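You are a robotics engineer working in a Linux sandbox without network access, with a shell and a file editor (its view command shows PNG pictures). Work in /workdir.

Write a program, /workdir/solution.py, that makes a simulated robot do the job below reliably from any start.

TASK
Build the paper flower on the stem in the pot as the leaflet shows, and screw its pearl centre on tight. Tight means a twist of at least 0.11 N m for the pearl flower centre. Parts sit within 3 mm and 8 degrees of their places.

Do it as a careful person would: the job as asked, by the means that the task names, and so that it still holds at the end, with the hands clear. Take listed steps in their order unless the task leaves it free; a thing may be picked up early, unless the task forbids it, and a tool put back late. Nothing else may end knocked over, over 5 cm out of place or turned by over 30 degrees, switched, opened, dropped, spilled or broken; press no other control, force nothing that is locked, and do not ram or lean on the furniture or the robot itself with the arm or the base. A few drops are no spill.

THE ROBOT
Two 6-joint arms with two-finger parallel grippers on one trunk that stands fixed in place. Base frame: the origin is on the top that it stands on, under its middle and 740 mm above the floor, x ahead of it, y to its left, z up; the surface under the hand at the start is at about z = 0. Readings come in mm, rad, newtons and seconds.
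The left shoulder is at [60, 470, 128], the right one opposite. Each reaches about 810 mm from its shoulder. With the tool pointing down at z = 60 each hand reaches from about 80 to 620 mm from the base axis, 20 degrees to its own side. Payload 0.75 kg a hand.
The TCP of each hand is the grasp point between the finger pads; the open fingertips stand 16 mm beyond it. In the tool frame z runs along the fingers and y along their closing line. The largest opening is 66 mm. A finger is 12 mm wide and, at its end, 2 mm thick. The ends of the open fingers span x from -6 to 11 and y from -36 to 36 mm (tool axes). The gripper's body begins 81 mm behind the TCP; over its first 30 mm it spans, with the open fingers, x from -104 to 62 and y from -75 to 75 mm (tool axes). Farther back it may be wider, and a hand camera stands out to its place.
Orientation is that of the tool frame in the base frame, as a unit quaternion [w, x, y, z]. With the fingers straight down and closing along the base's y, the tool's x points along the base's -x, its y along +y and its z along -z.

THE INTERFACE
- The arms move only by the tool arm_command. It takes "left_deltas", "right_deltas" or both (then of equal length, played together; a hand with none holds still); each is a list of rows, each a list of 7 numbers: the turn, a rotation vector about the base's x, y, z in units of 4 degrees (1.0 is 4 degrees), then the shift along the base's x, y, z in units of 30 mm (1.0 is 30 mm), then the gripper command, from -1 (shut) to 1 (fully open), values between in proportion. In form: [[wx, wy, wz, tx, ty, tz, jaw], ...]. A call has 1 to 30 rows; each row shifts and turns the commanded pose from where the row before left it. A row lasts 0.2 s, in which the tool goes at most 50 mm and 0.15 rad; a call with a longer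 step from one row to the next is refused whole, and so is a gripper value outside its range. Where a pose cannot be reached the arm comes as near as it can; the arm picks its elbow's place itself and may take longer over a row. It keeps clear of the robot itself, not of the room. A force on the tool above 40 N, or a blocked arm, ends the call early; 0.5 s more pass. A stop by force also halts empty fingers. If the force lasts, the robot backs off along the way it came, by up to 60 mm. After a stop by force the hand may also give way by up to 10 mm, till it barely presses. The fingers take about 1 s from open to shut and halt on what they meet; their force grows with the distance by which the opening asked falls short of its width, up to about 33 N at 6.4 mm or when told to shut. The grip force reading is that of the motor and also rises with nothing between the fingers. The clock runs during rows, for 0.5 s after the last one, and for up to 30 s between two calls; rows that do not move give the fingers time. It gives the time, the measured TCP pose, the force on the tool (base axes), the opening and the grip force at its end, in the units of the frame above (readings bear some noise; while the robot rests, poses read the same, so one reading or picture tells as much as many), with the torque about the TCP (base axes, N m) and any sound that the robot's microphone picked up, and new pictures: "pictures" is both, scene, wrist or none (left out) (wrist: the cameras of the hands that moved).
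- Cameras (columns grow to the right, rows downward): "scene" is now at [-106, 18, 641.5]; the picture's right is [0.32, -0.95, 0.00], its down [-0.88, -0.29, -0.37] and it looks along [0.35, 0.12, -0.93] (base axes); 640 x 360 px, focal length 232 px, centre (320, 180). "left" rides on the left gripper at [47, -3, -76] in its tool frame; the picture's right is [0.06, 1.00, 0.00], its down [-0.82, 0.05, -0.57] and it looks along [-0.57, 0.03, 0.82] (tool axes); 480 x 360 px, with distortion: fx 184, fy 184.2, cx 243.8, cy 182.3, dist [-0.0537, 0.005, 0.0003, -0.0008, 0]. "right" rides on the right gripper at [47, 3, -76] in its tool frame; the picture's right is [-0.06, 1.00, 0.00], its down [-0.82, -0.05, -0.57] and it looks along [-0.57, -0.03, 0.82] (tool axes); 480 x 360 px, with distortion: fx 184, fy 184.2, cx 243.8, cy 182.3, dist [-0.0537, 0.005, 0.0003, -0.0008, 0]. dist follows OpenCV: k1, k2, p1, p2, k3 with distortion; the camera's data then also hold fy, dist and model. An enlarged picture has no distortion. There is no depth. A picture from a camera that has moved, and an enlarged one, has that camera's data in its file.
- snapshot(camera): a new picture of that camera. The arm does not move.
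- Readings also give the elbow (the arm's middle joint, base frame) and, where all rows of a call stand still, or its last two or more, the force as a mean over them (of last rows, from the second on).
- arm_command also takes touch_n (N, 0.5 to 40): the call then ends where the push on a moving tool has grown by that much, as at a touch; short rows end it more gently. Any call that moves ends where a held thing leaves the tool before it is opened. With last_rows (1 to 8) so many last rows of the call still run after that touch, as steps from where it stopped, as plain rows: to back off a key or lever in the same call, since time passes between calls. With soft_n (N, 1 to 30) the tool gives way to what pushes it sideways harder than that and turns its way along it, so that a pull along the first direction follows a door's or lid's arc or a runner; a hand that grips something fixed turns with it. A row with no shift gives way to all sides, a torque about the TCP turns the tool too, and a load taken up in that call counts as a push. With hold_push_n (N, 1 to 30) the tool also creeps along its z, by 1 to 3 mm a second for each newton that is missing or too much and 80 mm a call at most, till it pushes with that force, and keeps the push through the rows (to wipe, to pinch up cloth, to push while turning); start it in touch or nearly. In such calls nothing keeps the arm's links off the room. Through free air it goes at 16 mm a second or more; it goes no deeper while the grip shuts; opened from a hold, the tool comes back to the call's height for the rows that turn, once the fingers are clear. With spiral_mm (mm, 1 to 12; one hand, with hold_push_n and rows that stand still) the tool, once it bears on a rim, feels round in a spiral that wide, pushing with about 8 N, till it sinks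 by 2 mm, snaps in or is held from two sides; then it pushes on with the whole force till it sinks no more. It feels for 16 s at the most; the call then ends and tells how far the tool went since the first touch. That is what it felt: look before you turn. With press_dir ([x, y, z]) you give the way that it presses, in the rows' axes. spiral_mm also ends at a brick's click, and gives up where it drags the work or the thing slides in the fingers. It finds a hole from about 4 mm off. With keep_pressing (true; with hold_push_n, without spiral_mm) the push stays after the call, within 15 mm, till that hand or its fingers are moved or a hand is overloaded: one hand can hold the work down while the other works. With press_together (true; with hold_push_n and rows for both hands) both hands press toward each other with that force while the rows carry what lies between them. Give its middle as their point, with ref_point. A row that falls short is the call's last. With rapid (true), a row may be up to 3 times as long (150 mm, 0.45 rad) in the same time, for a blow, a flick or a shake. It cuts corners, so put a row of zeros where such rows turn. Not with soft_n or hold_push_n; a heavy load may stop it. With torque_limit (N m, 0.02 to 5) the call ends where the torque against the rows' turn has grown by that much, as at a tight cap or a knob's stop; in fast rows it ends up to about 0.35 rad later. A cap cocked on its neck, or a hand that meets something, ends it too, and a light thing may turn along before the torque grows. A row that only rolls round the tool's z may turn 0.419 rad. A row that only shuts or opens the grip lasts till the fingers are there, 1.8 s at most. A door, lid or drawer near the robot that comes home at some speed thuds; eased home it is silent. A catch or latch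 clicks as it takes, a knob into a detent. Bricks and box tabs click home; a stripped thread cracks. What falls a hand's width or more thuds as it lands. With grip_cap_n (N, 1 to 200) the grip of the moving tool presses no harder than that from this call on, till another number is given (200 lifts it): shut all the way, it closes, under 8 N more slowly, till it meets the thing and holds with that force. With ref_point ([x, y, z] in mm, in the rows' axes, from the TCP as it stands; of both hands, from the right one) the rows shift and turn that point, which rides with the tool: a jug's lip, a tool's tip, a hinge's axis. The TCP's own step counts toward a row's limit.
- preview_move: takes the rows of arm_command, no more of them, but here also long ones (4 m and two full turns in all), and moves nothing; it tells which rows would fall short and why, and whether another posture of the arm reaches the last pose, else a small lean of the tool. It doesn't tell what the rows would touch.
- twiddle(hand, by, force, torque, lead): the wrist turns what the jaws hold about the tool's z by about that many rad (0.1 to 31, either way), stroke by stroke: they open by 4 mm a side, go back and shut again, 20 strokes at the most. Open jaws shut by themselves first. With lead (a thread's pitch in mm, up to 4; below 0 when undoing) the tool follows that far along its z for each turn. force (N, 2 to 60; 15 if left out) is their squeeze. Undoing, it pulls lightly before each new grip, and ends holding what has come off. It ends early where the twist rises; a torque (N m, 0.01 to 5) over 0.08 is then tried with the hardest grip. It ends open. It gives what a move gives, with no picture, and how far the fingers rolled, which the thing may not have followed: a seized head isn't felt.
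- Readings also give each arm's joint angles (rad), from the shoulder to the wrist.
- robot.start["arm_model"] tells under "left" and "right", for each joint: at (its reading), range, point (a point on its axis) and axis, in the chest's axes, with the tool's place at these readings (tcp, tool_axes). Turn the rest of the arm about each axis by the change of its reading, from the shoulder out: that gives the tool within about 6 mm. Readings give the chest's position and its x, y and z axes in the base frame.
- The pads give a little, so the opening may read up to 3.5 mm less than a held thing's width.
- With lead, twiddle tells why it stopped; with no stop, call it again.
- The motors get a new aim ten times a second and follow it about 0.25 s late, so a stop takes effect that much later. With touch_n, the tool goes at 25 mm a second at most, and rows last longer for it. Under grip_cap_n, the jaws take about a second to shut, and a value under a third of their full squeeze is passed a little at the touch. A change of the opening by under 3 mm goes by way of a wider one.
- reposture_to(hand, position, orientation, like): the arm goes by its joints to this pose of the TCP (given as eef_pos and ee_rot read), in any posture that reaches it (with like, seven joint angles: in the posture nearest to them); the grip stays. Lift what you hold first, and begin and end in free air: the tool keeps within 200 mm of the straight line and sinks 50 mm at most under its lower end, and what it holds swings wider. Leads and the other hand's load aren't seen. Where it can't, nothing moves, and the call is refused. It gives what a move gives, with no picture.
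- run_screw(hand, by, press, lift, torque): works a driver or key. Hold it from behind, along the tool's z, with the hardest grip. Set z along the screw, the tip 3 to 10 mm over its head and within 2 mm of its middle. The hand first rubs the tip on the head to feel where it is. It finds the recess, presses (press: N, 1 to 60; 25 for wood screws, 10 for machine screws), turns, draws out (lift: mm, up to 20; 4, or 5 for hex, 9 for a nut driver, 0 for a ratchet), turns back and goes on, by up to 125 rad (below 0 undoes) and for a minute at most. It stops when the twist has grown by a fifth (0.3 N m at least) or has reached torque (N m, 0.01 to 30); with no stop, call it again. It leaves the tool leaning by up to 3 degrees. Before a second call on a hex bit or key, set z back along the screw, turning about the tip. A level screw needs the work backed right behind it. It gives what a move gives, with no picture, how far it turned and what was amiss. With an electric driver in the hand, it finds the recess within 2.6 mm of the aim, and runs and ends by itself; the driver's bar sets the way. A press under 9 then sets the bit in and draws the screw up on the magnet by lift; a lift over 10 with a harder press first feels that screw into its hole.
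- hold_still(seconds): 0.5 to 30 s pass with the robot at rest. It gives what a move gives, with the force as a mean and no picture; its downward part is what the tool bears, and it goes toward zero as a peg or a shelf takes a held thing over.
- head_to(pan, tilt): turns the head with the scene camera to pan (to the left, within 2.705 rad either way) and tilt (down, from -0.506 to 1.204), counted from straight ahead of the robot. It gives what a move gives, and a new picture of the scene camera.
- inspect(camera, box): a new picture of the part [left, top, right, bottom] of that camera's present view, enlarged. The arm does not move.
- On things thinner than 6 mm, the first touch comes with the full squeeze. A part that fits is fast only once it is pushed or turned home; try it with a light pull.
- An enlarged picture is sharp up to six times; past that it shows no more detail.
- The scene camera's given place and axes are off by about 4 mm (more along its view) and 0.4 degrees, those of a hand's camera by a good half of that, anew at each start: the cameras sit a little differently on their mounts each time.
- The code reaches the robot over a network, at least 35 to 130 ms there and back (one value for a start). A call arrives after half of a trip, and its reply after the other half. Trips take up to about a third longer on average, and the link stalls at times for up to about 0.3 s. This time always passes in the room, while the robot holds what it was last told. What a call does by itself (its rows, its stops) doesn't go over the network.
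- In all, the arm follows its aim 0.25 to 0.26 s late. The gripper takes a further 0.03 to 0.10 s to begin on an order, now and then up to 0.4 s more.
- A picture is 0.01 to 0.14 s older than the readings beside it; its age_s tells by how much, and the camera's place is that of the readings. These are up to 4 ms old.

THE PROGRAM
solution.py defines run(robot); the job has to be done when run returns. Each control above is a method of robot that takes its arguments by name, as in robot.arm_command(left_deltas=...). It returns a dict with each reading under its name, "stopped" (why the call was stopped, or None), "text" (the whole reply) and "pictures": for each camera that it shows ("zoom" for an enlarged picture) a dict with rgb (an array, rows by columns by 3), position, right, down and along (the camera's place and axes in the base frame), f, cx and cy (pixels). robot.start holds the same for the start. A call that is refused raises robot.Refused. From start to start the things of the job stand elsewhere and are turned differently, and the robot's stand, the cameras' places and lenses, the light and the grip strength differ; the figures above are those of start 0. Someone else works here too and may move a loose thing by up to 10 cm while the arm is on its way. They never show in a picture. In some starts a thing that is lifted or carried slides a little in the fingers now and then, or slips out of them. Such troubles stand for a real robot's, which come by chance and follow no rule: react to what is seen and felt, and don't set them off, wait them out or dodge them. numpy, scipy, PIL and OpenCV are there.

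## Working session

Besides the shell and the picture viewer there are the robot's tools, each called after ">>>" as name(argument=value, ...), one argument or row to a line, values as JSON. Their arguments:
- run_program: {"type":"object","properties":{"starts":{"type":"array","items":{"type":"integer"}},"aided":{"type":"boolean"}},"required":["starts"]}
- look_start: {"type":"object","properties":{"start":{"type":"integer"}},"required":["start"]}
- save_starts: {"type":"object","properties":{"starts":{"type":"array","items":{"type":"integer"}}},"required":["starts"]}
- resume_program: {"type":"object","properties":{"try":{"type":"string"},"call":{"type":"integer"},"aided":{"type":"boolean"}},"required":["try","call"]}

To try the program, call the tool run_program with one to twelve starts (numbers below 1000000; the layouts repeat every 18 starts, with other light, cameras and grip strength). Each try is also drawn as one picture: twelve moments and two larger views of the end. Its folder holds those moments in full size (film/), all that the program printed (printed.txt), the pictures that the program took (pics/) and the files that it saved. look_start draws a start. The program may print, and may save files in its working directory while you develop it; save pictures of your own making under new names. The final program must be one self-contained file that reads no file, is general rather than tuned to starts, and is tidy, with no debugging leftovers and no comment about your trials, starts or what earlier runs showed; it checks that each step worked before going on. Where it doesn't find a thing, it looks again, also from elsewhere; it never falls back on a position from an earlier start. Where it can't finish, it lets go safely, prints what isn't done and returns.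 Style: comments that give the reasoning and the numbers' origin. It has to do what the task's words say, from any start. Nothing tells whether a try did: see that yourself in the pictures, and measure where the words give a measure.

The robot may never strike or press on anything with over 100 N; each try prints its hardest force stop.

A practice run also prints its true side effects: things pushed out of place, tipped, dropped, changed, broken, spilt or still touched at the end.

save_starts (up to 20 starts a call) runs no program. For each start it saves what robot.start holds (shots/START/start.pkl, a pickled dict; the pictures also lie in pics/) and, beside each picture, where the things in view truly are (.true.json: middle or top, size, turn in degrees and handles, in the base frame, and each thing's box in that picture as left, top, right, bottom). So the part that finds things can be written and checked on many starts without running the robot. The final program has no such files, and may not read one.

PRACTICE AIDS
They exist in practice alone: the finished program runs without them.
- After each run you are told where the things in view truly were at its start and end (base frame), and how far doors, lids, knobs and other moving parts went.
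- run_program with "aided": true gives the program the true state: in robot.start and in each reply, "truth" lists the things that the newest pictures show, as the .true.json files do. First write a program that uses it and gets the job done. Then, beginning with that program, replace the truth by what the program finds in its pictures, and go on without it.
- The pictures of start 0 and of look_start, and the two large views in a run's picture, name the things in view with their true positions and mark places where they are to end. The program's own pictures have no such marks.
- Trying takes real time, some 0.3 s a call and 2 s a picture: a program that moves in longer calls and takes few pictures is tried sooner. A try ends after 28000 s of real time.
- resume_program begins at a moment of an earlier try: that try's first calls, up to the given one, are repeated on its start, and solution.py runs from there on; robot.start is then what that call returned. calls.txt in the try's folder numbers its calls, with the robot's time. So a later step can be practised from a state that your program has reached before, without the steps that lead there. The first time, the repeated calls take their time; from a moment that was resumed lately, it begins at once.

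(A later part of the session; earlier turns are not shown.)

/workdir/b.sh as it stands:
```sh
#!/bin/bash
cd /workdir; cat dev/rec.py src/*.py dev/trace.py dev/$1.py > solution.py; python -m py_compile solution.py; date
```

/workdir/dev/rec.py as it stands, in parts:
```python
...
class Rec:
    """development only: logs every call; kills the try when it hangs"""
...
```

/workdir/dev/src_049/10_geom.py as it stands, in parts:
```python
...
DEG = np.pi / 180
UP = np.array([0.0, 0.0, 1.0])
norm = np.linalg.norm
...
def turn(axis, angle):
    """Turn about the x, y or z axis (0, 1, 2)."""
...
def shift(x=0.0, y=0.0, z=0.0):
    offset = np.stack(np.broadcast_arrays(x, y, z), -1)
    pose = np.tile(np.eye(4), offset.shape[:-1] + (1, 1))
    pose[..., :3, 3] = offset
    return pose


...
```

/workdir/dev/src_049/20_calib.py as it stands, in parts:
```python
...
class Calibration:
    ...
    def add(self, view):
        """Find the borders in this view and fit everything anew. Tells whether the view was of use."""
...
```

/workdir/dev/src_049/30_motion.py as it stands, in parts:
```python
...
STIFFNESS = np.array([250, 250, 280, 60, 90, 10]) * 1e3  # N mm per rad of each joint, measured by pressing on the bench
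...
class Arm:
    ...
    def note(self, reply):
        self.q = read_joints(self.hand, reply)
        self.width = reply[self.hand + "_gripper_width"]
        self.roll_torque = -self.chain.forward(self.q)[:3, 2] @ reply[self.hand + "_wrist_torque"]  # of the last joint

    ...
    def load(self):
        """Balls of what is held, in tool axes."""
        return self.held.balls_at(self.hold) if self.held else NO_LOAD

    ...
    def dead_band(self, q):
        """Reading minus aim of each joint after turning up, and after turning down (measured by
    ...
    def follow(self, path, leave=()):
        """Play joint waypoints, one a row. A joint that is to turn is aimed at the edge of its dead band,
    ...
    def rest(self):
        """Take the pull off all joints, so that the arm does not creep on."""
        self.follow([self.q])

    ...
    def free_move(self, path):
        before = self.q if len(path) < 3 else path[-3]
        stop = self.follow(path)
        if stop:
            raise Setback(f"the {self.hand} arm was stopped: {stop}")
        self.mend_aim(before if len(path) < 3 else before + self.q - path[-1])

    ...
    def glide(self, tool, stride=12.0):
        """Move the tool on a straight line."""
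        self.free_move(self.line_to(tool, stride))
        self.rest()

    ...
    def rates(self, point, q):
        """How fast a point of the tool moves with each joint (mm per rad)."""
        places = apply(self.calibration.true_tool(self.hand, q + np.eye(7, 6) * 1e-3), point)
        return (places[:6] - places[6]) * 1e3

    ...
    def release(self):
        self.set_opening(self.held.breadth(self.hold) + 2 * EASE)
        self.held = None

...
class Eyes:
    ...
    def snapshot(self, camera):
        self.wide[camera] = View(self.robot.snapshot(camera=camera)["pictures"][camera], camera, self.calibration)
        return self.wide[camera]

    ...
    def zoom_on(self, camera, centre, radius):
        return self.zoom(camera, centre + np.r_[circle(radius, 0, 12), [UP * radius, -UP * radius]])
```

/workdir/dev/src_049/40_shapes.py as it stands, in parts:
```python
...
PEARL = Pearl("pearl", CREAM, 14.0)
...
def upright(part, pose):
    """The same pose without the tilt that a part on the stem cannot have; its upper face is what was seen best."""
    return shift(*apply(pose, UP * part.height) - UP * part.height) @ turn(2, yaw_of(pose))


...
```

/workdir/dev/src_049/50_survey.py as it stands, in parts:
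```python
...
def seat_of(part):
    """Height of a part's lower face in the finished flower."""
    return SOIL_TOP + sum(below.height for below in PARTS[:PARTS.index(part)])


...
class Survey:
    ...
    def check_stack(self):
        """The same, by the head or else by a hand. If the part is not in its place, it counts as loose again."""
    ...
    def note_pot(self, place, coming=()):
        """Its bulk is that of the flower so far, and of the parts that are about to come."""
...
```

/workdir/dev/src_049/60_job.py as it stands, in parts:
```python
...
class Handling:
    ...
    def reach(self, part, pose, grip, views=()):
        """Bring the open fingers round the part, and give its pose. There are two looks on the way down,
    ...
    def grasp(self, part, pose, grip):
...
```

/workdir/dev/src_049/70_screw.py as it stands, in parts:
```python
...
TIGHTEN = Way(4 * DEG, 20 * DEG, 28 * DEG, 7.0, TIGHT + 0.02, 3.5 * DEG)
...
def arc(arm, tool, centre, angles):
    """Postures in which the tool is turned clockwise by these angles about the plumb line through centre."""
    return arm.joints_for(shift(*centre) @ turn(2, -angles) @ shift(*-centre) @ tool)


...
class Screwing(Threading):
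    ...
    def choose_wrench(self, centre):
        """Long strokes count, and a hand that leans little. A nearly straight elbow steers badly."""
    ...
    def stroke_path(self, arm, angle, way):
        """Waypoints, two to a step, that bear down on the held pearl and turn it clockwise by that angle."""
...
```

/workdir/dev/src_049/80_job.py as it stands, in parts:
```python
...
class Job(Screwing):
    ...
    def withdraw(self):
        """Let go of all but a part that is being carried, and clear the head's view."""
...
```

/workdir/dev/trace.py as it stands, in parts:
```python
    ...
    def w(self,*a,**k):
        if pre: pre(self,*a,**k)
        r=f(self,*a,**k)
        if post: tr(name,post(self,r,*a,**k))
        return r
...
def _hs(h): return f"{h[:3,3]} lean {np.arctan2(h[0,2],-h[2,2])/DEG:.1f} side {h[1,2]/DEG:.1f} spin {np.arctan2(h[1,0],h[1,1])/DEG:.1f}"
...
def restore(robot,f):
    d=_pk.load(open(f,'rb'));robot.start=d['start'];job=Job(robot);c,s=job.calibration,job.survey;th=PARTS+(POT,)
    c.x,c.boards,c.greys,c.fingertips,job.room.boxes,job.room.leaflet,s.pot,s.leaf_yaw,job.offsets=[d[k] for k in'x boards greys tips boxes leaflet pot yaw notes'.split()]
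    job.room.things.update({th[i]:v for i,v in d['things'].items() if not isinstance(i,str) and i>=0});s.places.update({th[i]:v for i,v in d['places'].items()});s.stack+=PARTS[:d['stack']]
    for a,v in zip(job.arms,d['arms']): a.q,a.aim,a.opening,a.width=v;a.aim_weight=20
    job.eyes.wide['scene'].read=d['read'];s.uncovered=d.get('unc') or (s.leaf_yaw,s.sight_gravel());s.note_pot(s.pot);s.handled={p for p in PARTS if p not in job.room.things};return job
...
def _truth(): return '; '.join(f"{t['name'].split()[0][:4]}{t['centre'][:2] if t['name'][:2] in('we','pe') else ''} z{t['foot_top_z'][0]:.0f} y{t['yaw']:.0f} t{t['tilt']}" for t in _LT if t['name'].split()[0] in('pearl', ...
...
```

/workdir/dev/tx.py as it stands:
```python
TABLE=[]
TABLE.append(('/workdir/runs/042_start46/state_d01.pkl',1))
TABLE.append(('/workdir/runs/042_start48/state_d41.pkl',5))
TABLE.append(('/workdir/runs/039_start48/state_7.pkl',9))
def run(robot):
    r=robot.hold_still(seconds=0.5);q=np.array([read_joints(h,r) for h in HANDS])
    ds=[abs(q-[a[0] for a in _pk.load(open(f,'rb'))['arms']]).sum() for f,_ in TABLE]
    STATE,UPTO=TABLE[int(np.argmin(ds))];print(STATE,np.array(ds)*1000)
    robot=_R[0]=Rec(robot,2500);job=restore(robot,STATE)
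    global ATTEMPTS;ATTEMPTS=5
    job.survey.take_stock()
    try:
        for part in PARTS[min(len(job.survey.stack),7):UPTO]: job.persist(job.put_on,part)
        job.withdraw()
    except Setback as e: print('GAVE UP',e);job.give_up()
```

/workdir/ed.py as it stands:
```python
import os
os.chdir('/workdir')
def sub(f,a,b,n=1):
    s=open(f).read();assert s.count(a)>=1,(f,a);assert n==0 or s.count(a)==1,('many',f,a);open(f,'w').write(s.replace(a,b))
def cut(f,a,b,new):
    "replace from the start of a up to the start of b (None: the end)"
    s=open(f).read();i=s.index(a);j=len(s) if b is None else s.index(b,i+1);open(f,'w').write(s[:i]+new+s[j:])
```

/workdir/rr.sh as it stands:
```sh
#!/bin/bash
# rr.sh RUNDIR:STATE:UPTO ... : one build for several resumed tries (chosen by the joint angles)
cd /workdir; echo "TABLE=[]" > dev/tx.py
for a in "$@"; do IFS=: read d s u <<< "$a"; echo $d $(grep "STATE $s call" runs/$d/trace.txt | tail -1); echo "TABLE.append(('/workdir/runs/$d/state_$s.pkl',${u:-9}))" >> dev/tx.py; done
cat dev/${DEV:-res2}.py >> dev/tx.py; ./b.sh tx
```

```bash
cd /workdir && cat > dev/lift.py <<'EOF'
def run(robot):
    r=robot.hold_still(seconds=0.5);t={t['name'].split()[0]:t for t in robot.snapshot(camera='scene')['truth']}
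    pot=np.r_[t['weighted']['centre'][:2],0]
    STATE=min((f for f,_ in TABLE),key=lambda f:norm(_pk.load(open(f,'rb'))['pot']-pot-[5,0,0]));print(STATE)
    robot=_R[0]=Rec(robot,900);job=restore(robot,STATE);s=job.survey
    for a in job.arms:
        a.note(r);a.aim=a.q-np.mean(a.dead_band(a.q),0);a.aim_weight=0.3
        for k in range(4): a.free_move([a.q+0.06*(-1)**k])
    s.check_stack()
    centre=s.pot+UP*seat_of(PEARL);w=job.choose_wrench(centre);arm=w.grip.arm
    pose=upright(PEARL,job.reach(PEARL,shift(*centre+job.offsets[arm.hand])@turn(2,w.yaw),w.grip))
    job.grasp(PEARL,pose,w.grip);print(_truth())
    tool=arm.tool;d=np.array([255,60,0])-s.pot
    arm.glide(shift(z=35)@tool,4);arm.glide(shift(*d+UP*35)@tool,6);arm.glide(shift(*d+UP*4)@tool,3);arm.rest();arm.release()
    s.note_pot(s.pot+d);job.withdraw();s.check_stack();print(_truth())
    for k in range(4): arm.aim_weight=min(arm.aim_weight,k+.3);arm.free_move([arm.q+0.06*(-1)**k])
    centre=s.pot+UP*seat_of(PEARL);w=job.choose_wrench(centre);arm=w.grip.arm;print(_hs(w.grip.hold))
    pose=upright(PEARL,job.reach(PEARL,shift(*centre+job.offsets[arm.hand])@turn(2,w.yaw),w.grip))
    job.grasp(PEARL,pose,w.grip)
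    def rel():
        job.eyes.zoom_on('scene',s.pot+UP*150,120);t={t['name'].split()[0]:t['yaw'] for t in _LT if 'yaw' in t}
        job.eyes.zoom_on(arm.hand,s.pot+UP*195,40);t.update({t['name'].split()[0]:t['yaw'] for t in _LT if 'yaw' in t})
        return '%d/%d:%.0f'%((t['pearl']-t['weighted'])%360,t['weighted'],100*arm.roll_torque)
    path=job.stroke_path(arm,40*DEG,TIGHTEN);path=2*path[0]-path
    out=[]
    for p in path[::2]: arm.follow([p]);out.append(rel())
    print('undo',*out);out=[]
    for p in path[::-2]: arm.follow([p]);out.append(rel())
    for k in range(1,4): arm.follow([path[0]+(path[0]-path[2])*k]);out.append(rel())
    print('redo',*out)
EOF
DEV=lift ./rr.sh 049_start56:8 049_start60:8; tail -2 runs/049_start56/calls.txt runs/049_start60/calls.txt 2>/dev/null | cut -c1-100 || true
```

```text
049_start56 [472 0s] STATE 8 call 472
049_start60 [507 0s] STATE 8 call 507
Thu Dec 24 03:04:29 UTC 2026
```

>>> resume_program(
  try="049_start56",
  call=972,
  aided=true,
)

```text
start 56: the program crashed; ended at 1206 s after 28 calls; force stops 0; side effects: none; picture: runs/050_start56/film.png
truly, at the start (base frame, mm): weighted flower pot middle [399.0, 8.0, 99.0], turned 118.0 degrees; green paper leaf pair middle [454.0, -236.0, 18.0], turned 77.0 degrees; green stem sleeve middle [227.0, 21.0, 23.0], turned -33.0 degrees; teal paper calyx middle [105.0, -141.0, 6.0], turned 180.0 degrees; large purple petal ring middle [471.0, 305.0, 21.0], turned -97.0 degrees; pink petal ring middle [271.0, 341.0, 18.0], turned -93.0 degrees; small white petal ring middle [280.0, -340.0, 13.0], turned -137.0 degrees; yellow stamen ring middle [347.0, 208.0, 12.0], turned -1.0 degrees; pearl flower centre middle [169.0, 5.0, 12.0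], turned -75.0 degrees; leaf board middle [343.0, -235.0, 3.0], turned -90.0 degrees; petal board middle [348.0, 264.0, 3.0], turned -89.0 degrees; flower leaflet middle [623.0, -73.0, 133.0], turned -92.0 degrees
truly, at the end (base frame, mm): weighted flower pot middle [387.0, 23.0, 99.0], turned 114.0 degrees; green paper leaf pair middle [387.0, 22.0, 82.0], turned -134.0 degrees; green stem sleeve middle [388.0, 23.0, 105.0], turned -92.0 degrees; large purple petal ring middle [386.0, 23.0, 154.0], turned 14.0 degrees; pink petal ring middle [387.0, 23.0, 163.0], turned 105.0 degrees; small white petal ring middle [386.0, 25.0, 170.0], turned 116.0 degrees; yellow stamen ring middle [387.0, 23.0, 181.0], turned -41.0 degrees; pearl flower centre middle [387.0, 23.0, 199.0], turned 66.0 degrees; petal board middle [348.0, 263.0, 3.0], turned -89.0 degrees; flower leaflet middle [623.0, -73.0, 133.0], turned -92.0 degrees; leaf board middle [343.0, -235.0, 3.0], turned -90.0 degrees
/workdir/runs/049_start56/state_8.pkl
weig[392.0, 9.0] z0 y107 t0; larg z139 y6 t0; pink z151 y97 t0; smal z163 y108 t0; pear[392.0, 9.0] z187 y58 t0
Traceback (most recent call last):
  File "solution.py", line 2325, in run
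    arm.glide(shift(z=35)@tool,4);arm.glide(shift(*d+UP*35)@tool,6);arm.glide(shift(*d+UP*4)@tool,3);arm.rest();arm.release()
                                  ~~~~~~~~~^^^^^^^^^^^^^^^^^^^^^^^^
  File "solution.py", line 2219, in w
    r=f(self,*a,**k)
  File "solution.py", line 715, in glide
    self.free_move(self.line_to(tool, stride))
    ~~~~~~~~~~~~~~^^^^^^^^^^^^^^^^^^^^^^^^^^^^
  File "solution.py", line 702, in free_move
    raise Setback(f"the {self.hand} arm was stopped: {stop}")
<run_path>.Setback: the left arm was stopped: stopped in row 18 (left hand): the held thing left the tool; the commanded pose is now the measured one
```

```bash
cd /workdir && grep "choose_wrench\|drive_to\|turn_back\|grasp" runs/049_start56/trace.txt | tail -14 | cut -c1-250; grep "choose_wrench" runs/049_*/trace.txt | cut -c1-200; ./py - <<'EOF'
from ed import *
cut('dev/lift.py','    tool=arm.tool;d=','    def rel','')
cut('dev/lift.py','    path=job.stroke',None,'''    path=arc(arm,arm.tool,(arm.tool@arm.hold)[:3,3],-np.arange(0,61,1.5)*DEG);path=path-np.array([arm.rates(arm.hold[:3,3],q)[:,2] for q in path])*7/STIFFNESS
    out=[]
    for p in path[::2]: arm.follow([p]);out.append(rel())
    print('undo',*out);out=[]
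    for p in path[::-2]: arm.follow([p]);out.append(rel())
    for k in range(1,8): arm.follow([path[0]+(path[0]-path[2])*k]);out.append(rel())
    print('redo',*out)
''')
EOF
DEV=lift ./rr.sh 049_start56:8 049_start60:8
```

```text
[868 1083s] grasp [ 6.3 -0.  22. ] lean -34.4 side 0.4 spin -0.2 w26.1
[876 0s] drive_to_stop left p3.0 3 tot 2224 lo[-2.3 -0.5 -0.1] hi[0.  0.2 0.8] fr -0.032/0.054 w26.1 6 0<1>r337 3<3>r329
[880 0s] turn_back weig[395.0, 8.0] z0 y113 t0; larg z139 y13 t0; pink z151 y104 t0; smal z163 y115 t0; pear[395.0, 8.0] z187 y82 t0
[897 1109s] grasp [ 6.8  0.1 22.7] lean -34.0 side -0.8 spin -0.3 w26.1
[913 0s] drive_to_stop left p7.0 0 tot 2252 lo[-1.7 -0.3 -1.5] hi[0.  1.  0.4] fr -0.032/0.054 w26.8 9 2<1>r324 8<1>r320 14<2>r317 19<2>r315 17<2>r314 13<2>r313
[918 0s] turn_back weig[394.0, 8.0] z0 y112 t0; larg z139 y11 t0; pink z151 y102 t0; smal z163 y113 t0; pear[394.0, 8.0] z187 y65 t0
[919 1128s] grasp [ 6.2 -0.  20.8] lean -33.9 side 0.2 spin -0.2 w26.8
[927 0s] drive_to_stop left p3.0 3 tot 2344 lo[-2.1  0.  -0.9] hi[0.  1.3 0. ] fr -0.032/0.054 w26.2 8 8 16<1>r313
[931 0s] turn_back weig[394.0, 8.0] z0 y111 t0; larg z139 y10 t0; pink z151 y101 t0; smal z163 y112 t0; pear[394.0, 8.0] z187 y64 t0
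[933 1140s] grasp [ 5.6 -0.  21.6] lean -34.2 side 0.1 spin -0.1 w26.6
[949 0s] drive_to_stop left p7.0 0 tot 2372 lo[-2.5  0.  -3.1] hi[0. 1. 0.] fr -0.032/0.054 w26.1 12<2>r312 3<2>r313 10<2>r313 5<2>r313 -1<2>r313 11<2>r313 11<2>r313
[954 0s] turn_back weig[392.0, 8.0] z0 y108 t0; larg z139 y8 t0; pink z151 y99 t0; smal z163 y110 t0; pear[392.0, 8.0] z187 y61 t0
[957 1161s] grasp [ 5.6  0.  20.2] lean -33.7 side -0.1 spin -0.2 w26.1
[961 0s] drive_to_stop left p3.0 1 tot 2470 lo[-2.  0.  0.] hi[0.  1.3 0. ] fr -0.032/0.054 w26.2 19<1>r311
runs/049_start51/trace.txt:[511 0s] choose_wrench right [-0.  0. 19.] lean 0.0 side 0.0 spin 0.0 back 108
runs/049_start52/trace.txt:[467 0s] choose_wrench right [ 3.9  0.  20.2] lean -18.0 side 0.0 spin 0.0 back 14
runs/049_start53/trace.txt:[561 0s] choose_wrench right [-0.  0. 19.] lean 0.0 side 0.0 spin 0.0 back 101
runs/049_start54/trace.txt:[432 0s] choose_wrench left [ 3.9  0.  20.2] lean -18.0 side 0.0 spin 0.0 back 138
runs/049_start55/trace.txt:[480 0s] choose_wrench left [-0.  0. 19.] lean 0.0 side 0.0 spin 0.0 back 245
runs/049_start56/trace.txt:[472 0s] choose_wrench left [ 5.6  0.  20.6] lean -34.0 side 0.0 spin 0.0 back 114
runs/049_start57/trace.txt:[491 0s] choose_wrench left [-0.  0. 19.] lean 0.0 side 0.0 spin 0.0 back 245
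runs/049_start58/trace.txt:[534 0s] choose_wrench right [-0.  0. 19.] lean 0.0 side 0.0 spin 0.0 back 100
runs/049_start59/trace.txt:[510 0s] choose_wrench right [-0.  0. 19.] lean 0.0 side 0.0 spin 0.0 back 101
runs/049_start60/trace.txt:[507 0s] choose_wrench left [ 5.6  0.  20.6] lean -34.0 side 0.0 spin 0.0 back 118
049_start56 [472 0s] STATE 8 call 472
049_start60 [507 0s] STATE 8 call 507
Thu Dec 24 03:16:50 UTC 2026
```

>>> resume_program(
  try="049_start56",
  call=972,
  aided=true,
)

```text
start 56: the program ran to its end; ended at 1251 s after 169 calls; force stops 0; side effects: fl centre is still touched; picture: runs/051_start56/film.png
truly, at the start (base frame, mm): weighted flower pot middle [399.0, 8.0, 99.0], turned 118.0 degrees; green paper leaf pair middle [454.0, -236.0, 18.0], turned 77.0 degrees; green stem sleeve middle [227.0, 21.0, 23.0], turned -33.0 degrees; teal paper calyx middle [105.0, -141.0, 6.0], turned 180.0 degrees; large purple petal ring middle [471.0, 305.0, 21.0], turned -97.0 degrees; pink petal ring middle [271.0, 341.0, 18.0], turned -93.0 degrees; small white petal ring middle [280.0, -340.0, 13.0], turned -137.0 degrees; yellow stamen ring middle [347.0, 208.0, 12.0], turned -1.0 degrees; pearl flower centre middle [169.0, 5.0, 12.0], turned -75.0 degrees; leaf board middle [343.0, -235.0, 3.0], turned -90.0 degrees; petal board middle [348.0, 264.0, 3.0], turned -89.0 degrees; flower leaflet middle [623.0, -73.0, 133.0], turned -92.0 degrees
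truly, at the end (base frame, mm): weighted flower pot middle [399.0, 12.0, 99.0], turned 93.0 degrees; green paper leaf pair middle [399.0, 12.0, 82.0], turned -156.0 degrees; green stem sleeve middle [400.0, 12.0, 104.0], turned -114.0 degrees; teal paper calyx middle [404.0, 13.0, 133.0], turned 11.0 degrees; large purple petal ring middle [399.0, 12.0, 154.0], turned -8.0 degrees; pink petal ring middle [399.0, 13.0, 162.0], turned 82.0 degrees; small white petal ring middle [399.0, 15.0, 170.0], turned 93.0 degrees; yellow stamen ring middle [400.0, 12.0, 181.0], turned -64.0 degrees; pearl flower centre middle [399.0, 12.0, 199.0], turned 45.0 degrees; flower leaflet middle [623.0, -73.0, 133.0], turned -92.0 degrees; petal board middle [348.0, 263.0, 3.0], turned -89.0 degrees; leaf board middle [343.0, -235.0, 3.0], turned -90.0 degrees
/workdir/runs/049_start56/state_8.pkl
weig[392.0, 9.0] z0 y107 t0; larg z139 y6 t0; pink z151 y97 t0; smal z163 y108 t0; pear[392.0, 9.0] z187 y58 t0
undo 311/107:-8 312/107:-19 313/107:-20 315/107:-20 318/107:-18 321/107:-18 324/107:-13 327/107:-17 330/107:-17 333/107:-6 336/107:-17 339/107:-17 343/107:-12 346/107:-2 349/107:-7 352/107:-10 355/107:-6 358/107:-11 1/107:-8 4/107:-10 7/107:-7
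redo 7/107:4 5/107:3 2/107:-2 358/107:-9 356/107:-6 353/107:-12 350/107:-10 347/107:-9 344/107:-3 342/107:-6 338/107:-8 337/107:5 335/106:-4 332/106:-1 331/106:-4 328/106:2 325/106:2 323/106:8 321/106:5 318/106:9 315/106:8 313/106:8 313/104:1 313/101:1 313/98:-3 313/96:-0 312/95:18 312/93:15
```

```bash
cd /workdir && cat src/10_geom.py src/20_calib.py
```

```text
import itertools
from collections import namedtuple
from functools import cached_property

import cv2
import numpy as np
from scipy.interpolate import CubicSpline
from scipy.spatial.transform import Rotation

# ------------------------------------------------------------------------------------------------
# Geometry. Millimetres and radians; a pose is a 4 x 4 matrix, and most helpers take stacks of them.
# ------------------------------------------------------------------------------------------------

DEG = np.pi / 180
UP = np.array([0.0, 0.0, 1.0])
norm = np.linalg.norm


def unit(v):
    return v / (norm(v, axis=-1, keepdims=True) + 1e-12)


def wrap(angle, period=2 * np.pi):
    return (angle + period / 2) % period - period / 2


def turn(axis, angle):
    """Turn about the x, y or z axis (0, 1, 2)."""
    angle = np.asarray(angle, float)
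    pose = np.zeros(angle.shape + (4, 4))
    i, j = (axis + 1) % 3, (axis + 2) % 3
    pose[..., axis, axis] = pose[..., 3, 3] = 1
    pose[..., i, i] = pose[..., j, j] = np.cos(angle)
    pose[..., j, i] = np.sin(angle)
    pose[..., i, j] = -pose[..., j, i]
    return pose


def shift(x=0.0, y=0.0, z=0.0):
    offset = np.stack(np.broadcast_arrays(x, y, z), -1)
    pose = np.tile(np.eye(4), offset.shape[:-1] + (1, 1))
    pose[..., :3, 3] = offset
    return pose


def motion(six):
    """Pose from a rotation vector and a shift."""
    pose = np.eye(4)
    pose[:3, :3] = cv2.Rodrigues(np.array(six[:3], float))[0]
    pose[:3, 3] = six[3:]
    return pose


def rotvec(pose):
    return Rotation.from_matrix(pose[..., :3, :3]).as_rotvec()


def inverse(pose):
    return np.linalg.inv(pose)


def apply(pose, points):
    points = np.asarray(points, float)
    if points.ndim == 1:
        return pose[..., :3, :3] @ points + pose[..., :3, 3]
    return points @ np.swapaxes(pose[..., :3, :3], -1, -2) + pose[..., None, :3, 3]


def between(a, b, share):
    """The pose that share of the way from a to b, on a straight line."""
    pose = a @ motion([*rotvec(inverse(a) @ b) * share, 0, 0, 0])
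    pose[:3, 3] += (b - a)[:3, 3] * share
    return pose


def tilt_of(pose):
    return np.arccos(np.clip(pose[..., 2, 2], -1, 1))


def yaw_of(pose):
    """Turn about the vertical that is left when the pose is stood upright the shortest way."""
    return np.arctan2(pose[1, 0] - pose[0, 1], pose[0, 0] + pose[1, 1])


def circle(radius, z, count):
    angle = np.arange(count) * 2 * np.pi / count
    return np.c_[radius * np.cos(angle), radius * np.sin(angle), np.full(count, float(z))]


class Chain:
    """One arm as robot.start["arm_model"] gives it: a turret, two links and a ball wrist."""

    JOINTS = [0, 1, 3, 4, 5, 6]  # the third of the seven readings is a fixed dummy

    def __init__(self, start, hand):
        model = start["arm_model"][hand]
        points = np.array(model["point"])
        upper = points[3] - points[1]
        self.limits = np.array(model["range"])[self.JOINTS]
        self.sense = model["axis"][0][2]  # the arms mirror each other
        self.shoulder = points[1] + np.round(start["chest position"])
        self.upper, self.fore = norm(upper), norm(points[5] - points[3])
        self.hand = norm(model["tcp"] - points[5])
        self.crank = np.arctan2(np.cross(model["axis"][1], UP) @ upper, upper[2]) - model["at"][1]

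    def links(self, q):
        """Elbow point, wrist point and tool pose."""
        q = np.moveaxis(np.asarray(q, float), -1, 0)
        turret = turn(2, self.sense * q[0])
        elbow = self.shoulder + (turret @ turn(1, q[1] + self.crank))[..., :3, 2] * self.upper
        fore = turret @ turn(1, q[1] + q[2])
        wrist = elbow + fore[..., :3, 2] * self.fore
        tool = fore @ turn(2, self.sense * q[3]) @ turn(1, q[4]) @ turn(2, self.sense * q[5])
        tool[..., :3, 3] = wrist + tool[..., :3, 2] * self.hand
        return elbow, wrist, tool

    def corner(self, q):
        """The upper arm is cranked: its corner sticks out 60 mm behind the elbow."""
        pose = turn(2, self.sense * q[..., 0]) @ turn(1, q[..., 1])
        return self.shoulder + pose[..., :3, 2] * self.upper * np.cos(self.crank)

    def forward(self, q):
        return self.links(q)[2]

    def solve(self, tool):
        """Joint angles with the elbow up and the wrist bent forward. Out of reach, the elbow comes out straight."""
        reach = tool[..., :3, 3] - tool[..., :3, 2] * self.hand - self.shoulder
        heading = np.arctan2(reach[..., 1], reach[..., 0])
        cosine = ((reach ** 2).sum(-1) - self.upper ** 2 - self.fore ** 2) / (2 * self.upper * self.fore)
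        bend = np.arccos(np.clip(cosine, -1, 1))
        lean = (np.arctan2(norm(reach[..., :2], axis=-1), reach[..., 2])
                - np.arctan2(self.fore * np.sin(bend), self.upper + self.fore * np.cos(bend)))
        rest = turn(1, -lean - bend) @ turn(2, -heading) @ tool
        return np.stack([self.sense * heading, lean - self.crank, bend + self.crank,
                         self.sense * np.arctan2(rest[..., 1, 2], rest[..., 0, 2]), tilt_of(rest),
                         self.sense * np.arctan2(rest[..., 2, 1], -rest[..., 2, 0])], -1)

    def levers(self, q):
        """How far the weight hangs out beyond the shoulder and the elbow, in metres."""
        elbow, wrist, tool = self.links(q)
        out = turn(2, self.sense * np.asarray(q)[..., 0])[..., :3, 0]
        hand = (wrist + tool[..., :3, 3]) / 2
        fore = ((wrist + hand) / 2 - elbow) * out
        return np.stack([((elbow - self.shoulder) * out + 0.6 * fore).sum(-1), fore.sum(-1)], -1) / 1000

    def wrist_levers(self, q):
        """How fast the hand's direction sinks with the forearm's roll and with the wrist's bend."""
        q = np.moveaxis(np.asarray(q, float), -1, 0)
        pitch = q[1] + q[2]
        return np.stack([-np.sin(pitch) * np.sin(q[3]) * np.sin(q[4]),
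                         np.cos(pitch) * np.sin(q[4]) + np.sin(pitch) * np.cos(q[3]) * np.cos(q[4])], -1)


# ------------------------------------------------------------------------------------------------
# Pictures, and the calibration that turns the motors' readings into true poses
# ------------------------------------------------------------------------------------------------

HANDS = ("left", "right")
BOARD_SIZES = ((290, 300), (290, 260))  # the two work boards, along x and y
BOARD_TOP = 6.0
FINGERTIPS = np.array([0.0, 0.0, 16.0])  # in tool axes
ANY = "any"  # stands for a colour where all that is known is that it differs from its neighbour's
BOARD_BORDER = 5.5  # width of the wooden strip round each board


def read_pose(picture):
    pose = shift(*picture["position"])
    axes = np.array([picture["right"], picture["down"], picture["along"]]).T
    pose[:3, :3] = Rotation.from_matrix(axes).as_matrix()
    return pose


def read_joints(hand, reply):
    """These are less noisy than the reading of the tool's pose."""
    return np.array(reply[hand + "_joint angles"])[Chain.JOINTS]


def sample(image, pixels):
    """Bilinear samples of an image; zero outside it."""
    flat = np.nan_to_num(pixels.reshape(-1, 2), nan=-9).astype(np.float32)
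    rows = -(-len(flat) // 1024) + 1  # cv2.remap takes no very long rows
    values = cv2.remap(image, np.resize(flat, (rows, 1024, 2)), None, cv2.INTER_LINEAR)
    return values.reshape(rows * 1024, -1)[:len(flat)].reshape(pixels.shape[:-1] + image.shape[2:])


def blur(image, sigma):
    return cv2.GaussianBlur(image.astype(np.float32), (0, 0), sigma)


def disc(radius):
    return cv2.getStructuringElement(cv2.MORPH_ELLIPSE, (2 * int(radius) + 1,) * 2)


def robust_fit(misses, x, spread, rounds):
    """Gauss-Newton with Cauchy weights. misses(x) counts in standard deviations; x is expected
    within spread of zero. Gives the best x and its covariance."""
    for _ in range(rounds):
        miss = misses(x)
        slope = np.stack([misses(x + step) - miss for step in np.diag(spread * 1e-4)], 1) * 1e4
        weighted = slope.T / (1 + (miss / 2) ** 2)
        covariance = inverse(weighted @ slope + np.eye(len(x)))
        x = x - spread * (covariance @ (weighted @ miss + x / spread))
    return x, covariance * np.outer(spread, spread)


class View:
    """A picture with its lens. Its pose follows the calibration as that improves."""

    def __init__(self, picture, camera, calibration):
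        self.camera, self.calibration = camera, calibration
        self.rgb = np.asarray(picture["rgb"], np.float32)
        self.size = np.array(self.rgb.shape[1::-1])
        self.f = np.array([picture["f"], picture.get("fy", picture["f"])])
        self.centre = np.array([picture["cx"], picture["cy"]]) - 0.5  # pixel middles are whole numbers here
        self.dist = np.array(picture.get("dist", np.zeros(5)), float)
        self.read = read_pose(picture)
        self.layers = {}
        if camera in HANDS:
            self.q = calibration.chains[camera].solve(self.read @ inverse(calibration.mounts[camera]))
        self.pose = calibration.camera_poses([self])[0]

    @property
    def eye(self):
        return self.pose[:3, 3]

    def to_pixels(self, local):
        """Pixels of points given in the camera's own axes."""
        xy = np.clip(local[..., :2] / np.maximum(local[..., 2:], 1.0), -3, 3)
        if self.dist.any():
            k1, k2, p1, p2, _ = self.dist
            r2 = (xy ** 2).sum(-1, keepdims=True)
            xy = xy * (1 + k1 * r2 + k2 * r2 ** 2 + 2 * xy @ [[p2], [p1]]) + r2 * [p2, p1]
        return xy * self.f + self.centre

    def project(self, points, pose=None):
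        return self.to_pixels(apply(inverse(self.pose if pose is None else pose), points))

    def rays(self, pixels):
        xy = (np.asarray(pixels, float) - self.centre) / self.f
        xy = cv2.undistortPoints(xy.reshape(-1, 1, 2), np.eye(3), self.dist).reshape(xy.shape)
        return unit(xy @ self.pose[:3, :2].T + self.pose[:3, 2])

    def on_level(self, pixels, z):
        rays = self.rays(pixels)
        return self.eye + rays * (z - self.eye[2]) / np.minimum(rays[..., 2:], -1e-3)

    def scale(self, point):
        """Pixels per millimetre at that point."""
        return self.f[0] / max((point - self.eye) @ self.pose[:3, 2], 30.0)

    def inside(self, pixels, margin=0):
        return ((pixels >= margin) & (pixels <= self.size - 1 - margin)).all(-1)

    @cached_property
    def chroma(self):
        """Colour as a complex number: its angle is the hue, its size the saturation."""
        rgb = blur(self.rgb, 0.8)
        level = rgb.mean(2) + 12
        fading = np.minimum(130 / level, 1)[..., None]  # a cast shows less in the highlights
        red, green, blue = np.moveaxis(rgb / self.calibration.grey(self.camera) ** fading, -1, 0)
        return (red - (green + blue) / 2 + 0.866j * (green - blue)) / level

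    @cached_property
    def black(self):
        """Where the robot's own black parts may be."""
        return ((blur(self.rgb.max(2), 0.8) < 55) & (abs(self.chroma) < 0.25)).astype(np.float32)

    def layer(self, colour):
        """From 0 to 1, how much each pixel has of a colour (hue, saturation); for None, its brightness."""
        if colour not in self.layers:
            if colour == ANY:
                layer = blur(np.log(self.rgb + 25), 1.2)
            elif colour is None:
                layer = 1.5 * np.log(self.rgb.mean(2) + 20)
            else:
                along = self.chroma * np.exp(-1j * colour[0] * DEG) / colour[1]
                layer = np.clip(1.6 * (along.real - 1.5 * abs(along.imag)) - 0.45, 0, 1)
                if colour[1] <= 0.1:  # nearly white: the tint tells it in the shade, the brightness in the light
                    layer = 0.6 * layer + self.layer(None)
            self.layers[colour] = blur(layer, 0.9)
        return self.layers[colour]


class Calibration:
    """The hands truly stand some degrees off their readings. That is well described by a zero error
    of each joint, some sag under weight, the seat of each arm's foot and that of each camera. All are fitted
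    together to the wooden borders of the two boards, as seen by all three cameras."""

    # Expected size of: joint zeros, sag of shoulder and elbow per metre of lever, sag of the wrist,
    # the camera's turn and shift on its mount, the turn and shift of the arm's foot.
    ARM = np.r_[np.array([0.6, 0.5, 0.7, 3, 2.5, 3.5, 0.7, 0.8, 0.2]) * DEG,
                [0.25 * DEG] * 3, [2.5] * 3, [0.3 * DEG] * 3, [2.0] * 3]
    SCENE = np.r_[[0.4 * DEG] * 3, 4, 4, 6]
    BOARD = np.r_[2 * DEG, 12, 12]
    SPREAD = np.r_[ARM, ARM, SCENE, BOARD, BOARD]
    SLOTS = {"left": slice(0, 21), "right": slice(21, 42), "scene": slice(42, 48), "boards": slice(48, 54)}

    def __init__(self, start):
        self.chains = {hand: Chain(start, hand) for hand in HANDS}
        self.mounts = {hand: inverse(chain.forward(read_joints(hand, start))) @ read_pose(start["pictures"][hand])
                       for hand, chain in self.chains.items()}
        self.x = np.zeros(len(self.SPREAD))
        self.covariance = np.diag(self.SPREAD ** 2)
        self.boards = []
        self.sightings = []
        self.fingertips = {}  # the point midway between them, in each hand camera's axes
        self.greys = {camera: [] for camera in start["pictures"]}

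    def grey(self, camera):
        """This camera's colour cast, as it shows on the grey boards."""
        return np.median(self.greys[camera] or [np.ones(3)], 0).astype(np.float32)

    def joint_error(self, hand, q, x):
        arm, chain = x[self.SLOTS[hand]], self.chains[hand]
        error = np.zeros(np.shape(q)) + arm[:6]
        error[..., 1:3] += arm[6:8] * chain.levers(q)
        error[..., 3:5] += arm[8] * chain.wrist_levers(q)
        return error

    def foot(self, hand, x):
        place = self.chains[hand].shoulder[:2]
        return shift(*place) @ motion(x[self.SLOTS[hand]][15:]) @ shift(*-place)

    def true_tool(self, hand, q, x=None):
        x = self.x if x is None else x
        return self.foot(hand, x) @ self.chains[hand].forward(q + self.joint_error(hand, q, x))

    def joints_for(self, hand, tool):
        """The readings at which the tool truly has this pose."""
        q = self.chains[hand].solve(inverse(self.foot(hand, self.x)) @ tool)
        return q - self.joint_error(hand, q - self.x[self.SLOTS[hand]][:6], self.x)

    def mount(self, hand, x=None):
        x = self.x if x is None else x
        return self.mounts[hand] @ motion(x[self.SLOTS[hand]][9:15])

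    def camera_poses(self, views, x=None):
        """True poses of some views of one camera."""
        x = self.x if x is None else x
        camera = views[0].camera
        if camera == "scene":
            return np.array([view.read for view in views]) @ motion(x[self.SLOTS[camera]])
        return self.true_tool(camera, np.array([view.q for view in views]), x) @ self.mount(camera, x)

    @staticmethod
    def border(size, along=0.0, inset=BOARD_BORDER / 2):
        """Points round a board's top face, in the board's axes."""
        corners = np.array([[1, 1, 0], [-1, 1, 0], [-1, -1, 0], [1, -1, 0]]) * (np.r_[size, 0] / 2 - inset)
        shares = np.linspace(0.04, 0.96, 30)[:, None] + along
        return np.concatenate([a + (b - a) * shares for a, b in zip(corners, np.roll(corners, -1, 0))])

    def board_poses(self, x=None):
        x = self.x if x is None else x
        return [board @ shift(dx, dy) @ turn(2, yaw)
                for board, (yaw, dx, dy) in zip(self.boards, x[self.SLOTS["boards"]].reshape(2, 3))]

    def floor(self, points, margin=0.0):
        """Height of the bench, or of a board that lies within margin, under each point."""
        return BOARD_TOP * np.any([(abs(apply(inverse(pose), points)[..., :2]) < np.array(size) / 2 + margin).all(-1)
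                                   for pose, size in zip(self.board_poses(), BOARD_SIZES)], 0)

    def border_points(self, x, eyes, along=0.0):
        """The middle of the wood as seen from these places: from outside, the side face shows too."""
        inner, outer = (np.concatenate([apply(pose, self.border(size, along, inset))
                                        for pose, size in zip(self.board_poses(x), BOARD_SIZES)])
                        for inset in (BOARD_BORDER, 0))
        side_shows = ((eyes[..., None, :] - outer) * (outer - inner)).sum(-1, keepdims=True) > 0
        return (inner + outer - side_shows * UP * BOARD_TOP) / 2

    @staticmethod
    def woodiness(view):
        """Bright where a narrow strip is yellower than what lies on both sides of it."""
        red, green, blue = np.moveaxis(blur(view.rgb, 0.7), -1, 0)
        yellow = ((red + green) / 2 - blue) * 140 / np.percentile(green, 70)
        return np.clip(cv2.morphologyEx(yellow.astype(np.float32), cv2.MORPH_TOPHAT, disc(9)), 0, 80)

    def find_boards(self, view):
        """Match each board's outline against a plan of the table (2 mm cells) made from a scene view."""
        grid = np.stack(np.meshgrid(np.arange(0, 660, 2.0), np.arange(-620, 560, 2.0), [BOARD_TOP], indexing="ij"), -1)
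        plan = sample(np.minimum(self.woodiness(view), 25), view.project(grid[:, :, 0]))
        plan = blur(plan, 1.5) - blur(plan, 6)
        self.boards = []
        for size in BOARD_SIZES:
            found = []
            for yaw in np.arange(-44, 45) * DEG:
                cells = np.round(apply(turn(2, yaw), self.border(size))[:, :2] / 2).astype(int)
                outline = np.zeros((221, 221), np.float32)
                outline[tuple((cells + 110).T)] = 1 / len(cells)
                _, score, _, (j, i) = cv2.minMaxLoc(cv2.filter2D(plan, -1, outline, borderType=cv2.BORDER_CONSTANT))
                found.append((score, shift(*grid[i, j, 0]) @ turn(2, yaw)))
            score, pose = max(found, key=lambda entry: entry[0])
            if score < 3:
                return False
            self.boards.append(pose)
            plan[(abs(apply(inverse(pose), grid[:, :, 0])[..., :2]) < np.array(size) / 2 + 6).all(-1)] = 0
        return True

    def pose_covariance(self, view):
        back = inverse(self.camera_poses([view])[0])
        moves = np.array([back @ self.camera_poses([view], self.x + step)[0] for step in np.diag(self.SPREAD * 1e-3)])
        slope = np.c_[rotvec(moves), moves[:, :3, 3]].T / (self.SPREAD * 1e-3)
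        return slope @ self.covariance @ slope.T + np.diag([0.1 * DEG] * 3 + [0.5] * 3) ** 2

    def add(self, view):
        """Find the borders in this view and fit everything anew. Tells whether the view was of use."""
        wood = self.woodiness(view)
        pose, covariance = self.camera_poses([view])[0], self.pose_covariance(view)
        points, ahead = self.border_points(self.x, pose[:3, 3]), self.border_points(self.x, pose[:3, 3], 0.005)

        # The best of many likely poses brings each border within reach of the search across it.
        ridges = blur(np.minimum(wood, 30), 2.5) - blur(np.minimum(wood, 30), 8)
        root = np.linalg.cholesky(covariance)
        draws = np.random.default_rng(0).normal(size=(2500, 6))
        best = np.zeros(6)
        for width in (1.3, 0.4, 0.15):
            tries = best + draws * width
            poses = pose @ np.array([motion(root @ draw) for draw in tries])
            scores = sample(ridges, view.project(points, poses)).sum(1) - 2 * (tries ** 2).sum(1)
            best = tries[scores.argmax()]

        smooth = blur(wood, 1.3)
        robot = cv2.dilate((view.rgb.max(2) < 0.4 * np.percentile(view.rgb, 70)).astype(np.float32), disc(3))
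        for reach in (7, 4, 3):
            now = pose @ motion(root @ best)
            pixels = view.project(points, now)
            normals = unit(view.project(ahead, now) - pixels)[:, ::-1] * [1, -1]
            steps = np.arange(-reach, reach + 1.0)
            profiles = sample(smooth, pixels[:, None] + normals[:, None] * steps[:, None])
            offsets, heights = peaks(profiles)
            seen = (heights > 14) & view.inside(pixels, 8) & (sample(robot, pixels) == 0)
            if seen.sum() < 25:
                return False
            targets, normals = (pixels + normals * (offsets - reach)[:, None])[seen], normals[seen]

            def misses(draw):
                return ((view.project(points[seen], pose @ motion(root @ draw)) - targets) * normals).sum(1) / 0.4

            best, _ = robust_fit(misses, best, np.ones(6), 4)
        if self.sightings and ((abs(misses(best)) < 2).sum() < max(25, 0.6 * seen.sum()) or norm(best) > 7):
            return False
        self.sightings.append((view, seen, targets, normals))
        self.x, self.covariance = robust_fit(self.misses, self.x, self.SPREAD, 8)
        view.pose = self.camera_poses([view])[0]
        spots = view.project(apply(np.array(self.board_poses()), np.r_[circle(60, 0, 40), circle(110, 0, 80)]))
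        colours = sample(blur(view.rgb, 1.5), spots[view.inside(spots, 3) & (sample(robot, spots) == 0)])
        self.greys[view.camera] += list(colours / colours.mean(1, keepdims=True))
        return True

    def misses(self, x):
        misses = [np.tile(apply(self.mount(hand, x), point) - FINGERTIPS, 9) / 0.6  # ninefold, as it is no outlier
                  for hand, point in self.fingertips.items()]
        for camera in ("scene",) + HANDS:
            sightings = [sighting for sighting in self.sightings if sighting[0].camera == camera]
            if sightings:
                poses = self.camera_poses([sighting[0] for sighting in sightings], x)
                misses += [((view.project(points[seen], pose) - targets) * normals).sum(1) / 0.4
                           for (view, seen, targets, normals), pose, points
                           in zip(sightings, poses, self.border_points(x, poses[:, :3, 3]))]
        return np.concatenate(misses)


def peaks(profiles):
    """Place (between samples) and height of each row's maximum; height 0 where that is at an end."""
    index = profiles.argmax(1)
    inner = np.clip(index, 1, profiles.shape[1] - 2)
    before, top, after = (profiles[np.arange(len(profiles)), inner + step] for step in (-1, 0, 1))
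    fraction = np.clip((after - before) / np.maximum(2 * (2 * top - before - after), 1e-6), -0.5, 0.5)
    return inner + fraction, np.where(index == inner, top, 0)
```

```bash
cd /workdir && cat src/*.py > /tmp/s.py && cat > a_.py <<'EOF'
import ast,re,collections
s=open('/tmp/s.py').read();t=ast.parse(s)
names=set()
for n in ast.walk(t):
    if isinstance(n,(ast.FunctionDef,ast.ClassDef)): names.add(n.name)
    if isinstance(n,ast.Name) and isinstance(n.ctx,ast.Store): names.add(n.id)
    if isinstance(n,ast.Attribute) and isinstance(n.ctx,ast.Store): names.add(n.attr)
    if isinstance(n,ast.alias): names.add(n.asname or n.name)
used=collections.Counter()
for n in ast.walk(t):
    if isinstance(n,ast.Name) and isinstance(n.ctx,ast.Load): used[n.id]+=1
    if isinstance(n,ast.Attribute) and isinstance(n.ctx,ast.Load): used[n.attr]+=1
print('unused',[n for n in names if not used[n]])
for f in ast.walk(t):
    if isinstance(f,ast.FunctionDef):
        u={n.id for n in ast.walk(f) if isinstance(n,ast.Name) and isinstance(n.ctx,ast.Load)}
        d={n.id for n in ast.walk(f) if isinstance(n,ast.Name) and isinstance(n.ctx,ast.Store)}|{a.arg for a in f.args.args}
        if d-u-{'_','self'}: print(f.name,d-u-{'_','self'})
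EOF
./py a_.py; awk 'length>120 {print FILENAME":"FNR": "length}' src/*.py | tr '\n' ' '
```

```text
unused ['_', 'run']
breadth {'hold'}
lines {'eye'}
src/30_motion.py:133: 121 src/30_motion.py:201: 124 src/30_motion.py:210: 122 src/30_motion.py:288: 122 src/40_shapes.py:95: 122 src/40_shapes.py:97: 122 src/40_shapes.py:188: 125 src/40_shapes.py:240: 125 src/50_survey.py:44: 123 src/50_survey.py:106: 121 src/50_survey.py:209: 122 src/50_survey.py:231: 127 src/50_survey.py:241: 122 src/60_job.py:119: 126 src/60_job.py:120: 122 src/60_job.py:238: 121 src/60_job.py:306: 121 src/70_screw.py:113: 124 src/80_job.py:8: 122 src/80_job.py:44: 122 
```

```bash
cd /workdir && cat dev/grips.py | head -30; cat dev/moves.py; ./py dev/moves.py 2>&1 | tail -40
```

```text
from lib import *
def mk(n):
    st=pickle.load(open(f'shots/{n}/start.pkl','rb'))
    class R: start=st;Refused=KeyError
    job=Job(R);T={}
    for c in('scene','left','right'):
        for t in json.load(open(f'shots/{n}/pics/000_{c}.true.json'))['things']: T[t['name']]=t
    c=job.calibration
    c.boards=[shift(*T[b]['centre'][:2],6)@turn(2,(T[b]['yaw']+90)*DEG) if b in T else shift(343,y,6) for b,y in(('petal board',260),('leaf board',-250))]
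    job.room.boxes=np.r_[WALLS,NEIGHBOUR+c.boards[0][:3,3]*[0,1,0]]
    l=T.get('flower leaflet',dict(centre=[621,0],yaw=-90));job.room.leaflet=shift(*l['centre'][:2])@turn(2,(l['yaw']+90)*DEG)@shift(-98)@LEAFLET_STAND
    job.survey.note_pot(np.array(T['weighted flower pot']['centre']))
    for a in job.arms: a.q=a.chain.solve(shift(250,480*a.side,300)@turn(1,165*DEG))
    return job,T
if __name__=='__main__':
  for n in range(18):
    try: job,T=mk(n)
    except KeyError as e: print(n,'no',e);continue
    poses={}
    for name,p in NAMES.items():
        if name in T:
            t=T[name];poses[p]=shift(*t['centre'][:2],job.calibration.floor(np.array(t['centre']),10))
            if n==13 and p is PEARL: poses[p]=shift(201,-362,5.5)@motion([.24,-.27,0,0,0,0])
            job.survey.note_part(p,poses[p])
    print(n,end=' ')
    for p in PARTS:
        if p in(LEAVES,PURPLE):
            job.survey.find_part=lambda q:Sighting(poses[q],1,None)
            def pick(part,s,grip):
                po,=best_of(job.free_spots(part,*grip),'');print('EARLY',part.name,grip.arm.hand,hs(grip.hold)[20:],job.bench_merits(grip.arm,part,poses[part]@inverse(grip.hold)).round(),po[:3,3],end=' | ');poses[part]=po;job.survey.note_part(part,po)
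import pickle,sys,glob,numpy as np
for run in sorted(glob.glob('runs/0[1-9]*')):
  try:f=open(f'{run}/log.pkl','rb')
  except: continue
  n=0;last={}
  while True:
    try: name,kw,d=pickle.load(f)
    except Exception: break
    for t in d.get('truth',[]):
        k=t['name'];c=np.array(t['centre'])
        if 'foot_top_z' in t and k in last and t['foot_top_z'][0]<8 and last[k]['foot_top_z'][0]<8 and np.linalg.norm(c-last[k]['centre'])>15: print(run,n,k,last[k]['centre'],last[k]['yaw'],'->',c,t['yaw'],t['tilt'],round(np.linalg.norm(c-last[k]['centre'])))
        last[k]=t
    n+=1
runs/011_start6 38 weighted flower pot [384.0, 8.0, 99.0] -170.0 -> [442. -18.  99.] -169.0 0 64
runs/029_start2 8 pearl flower centre [169.0, 5.0, 12.0] -75.0 -> [107. -34.  12.] -73.0 0 73
runs/029_start2 246 weighted flower pot [398.0, 8.0, 99.0] 118.0 -> [376.  29. 108.] 118.0 18 32
runs/029_start2 247 weighted flower pot [376.0, 29.0, 108.0] 118.0 -> [344.  65. 103.] -5.0 44 48
runs/029_start2 248 weighted flower pot [344.0, 65.0, 103.0] -5.0 -> [306.  -6.  99.] -11.0 0 81
runs/030_start2 9 pearl flower centre [169.0, 5.0, 12.0] -75.0 -> [107. -34.  12.] -74.0 0 73
runs/031_start7 188 teal paper calyx [409.0, -249.0, 12.0] 78.0 -> [ 415. -173.   12.] 84.0 0 76
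runs/031_start9 255 pink petal ring [154.0, 18.0, 12.0] 121.0 -> [239.  22.  12.] 114.0 0 85
runs/032_start13 102 green stem sleeve [163.0, 143.0, 10.0] -90.0 -> [101. 175.  10.] -131.0 90 70
runs/032_start13 103 green stem sleeve [101.0, 175.0, 10.0] -131.0 -> [ 81. 186.  10.] -136.0 90 23
runs/033_start8 468 pearl flower centre [61.0, -246.0, 13.0] -179.0 -> [  30. -154.   12.] -161.0 0 97
runs/035_start31 273 pink petal ring [208.0, 284.0, 18.0] -111.0 -> [237. 284.  18.] -110.0 0 29
runs/035_start31 274 pink petal ring [237.0, 284.0, 18.0] -110.0 -> [264. 284.  18.] -109.0 0 27
runs/036_start25 66 green paper leaf pair [145.0, -142.0, 12.0] 2.0 -> [113. -85.  12.] 6.0 0 65
runs/037_start24 339 yellow stamen ring [157.0, 33.0, 6.0] 54.0 -> [64. 49.  6.] 54.0 0 94
runs/039_start37 68 green paper leaf pair [452.0, -240.0, 18.0] -68.0 -> [ 365. -220.   18.] -69.0 0 89
runs/039_start44 248 pink petal ring [52.0, 125.0, 12.0] -89.0 -> [ 21. 167.  12.] -89.0 0 52
runs/039_start49 257 pink petal ring [208.0, 284.0, 18.0] -111.0 -> [227. 267.  18.] -110.0 0 25
runs/039_start49 258 pink petal ring [227.0, 267.0, 18.0] -110.0 -> [251. 247.  18.] -110.0 0 31
runs/039_start49 259 pink petal ring [251.0, 247.0, 18.0] -110.0 -> [266. 234.  18.] -110.0 0 20
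runs/042_start39 826 yellow stamen ring [325.0, 202.0, 31.0] -138.0 -> [324. 181.  12.] -109.0 0 28
runs/042_start47 12 weighted flower pot [249.0, -2.0, 99.0] 177.0 -> [294.  34.  99.] -180.0 0 58
runs/042_start47 13 weighted flower pot [294.0, 34.0, 99.0] -180.0 -> [308.  45.  99.] -180.0 0 18
runs/042_start47 14 weighted flower pot [308.0, 45.0, 99.0] -180.0 -> [327.  60.  99.] -179.0 0 24
runs/042_start48 373 weighted flower pot [266.0, 9.0, 99.0] -91.0 -> [271.  40.  99.] -90.0 0 31
runs/044_start40 62 green stem sleeve [444.0, -347.0, 16.0] -60.0 -> [ 435. -315.   16.] -173.0 90 33
runs/049_start51 28 weighted flower pot [372.0, -96.0, 99.0] 143.0 -> [ 275. -102.   99.] 142.0 0 97
runs/049_start53 106 green stem sleeve [222.0, 52.0, 10.0] 176.0 -> [193.  10.  10.] -35.0 90 51
runs/049_start55 12 weighted flower pot [238.0, -17.0, 99.0] -1.0 -> [187.  18.  99.] -1.0 0 62
runs/049_start55 14 weighted flower pot [187.0, 18.0, 99.0] -1.0 -> [160.  35.  99.] 0.0 0 32
runs/049_start59 207 large purple petal ring [446.0, 309.0, 21.0] 38.0 -> [378. 292.  21.] 39.0 0 70
runs/049_start59 209 large purple petal ring [377.0, 291.0, 21.0] 39.0 -> [355. 286.  21.] 39.0 0 23
```

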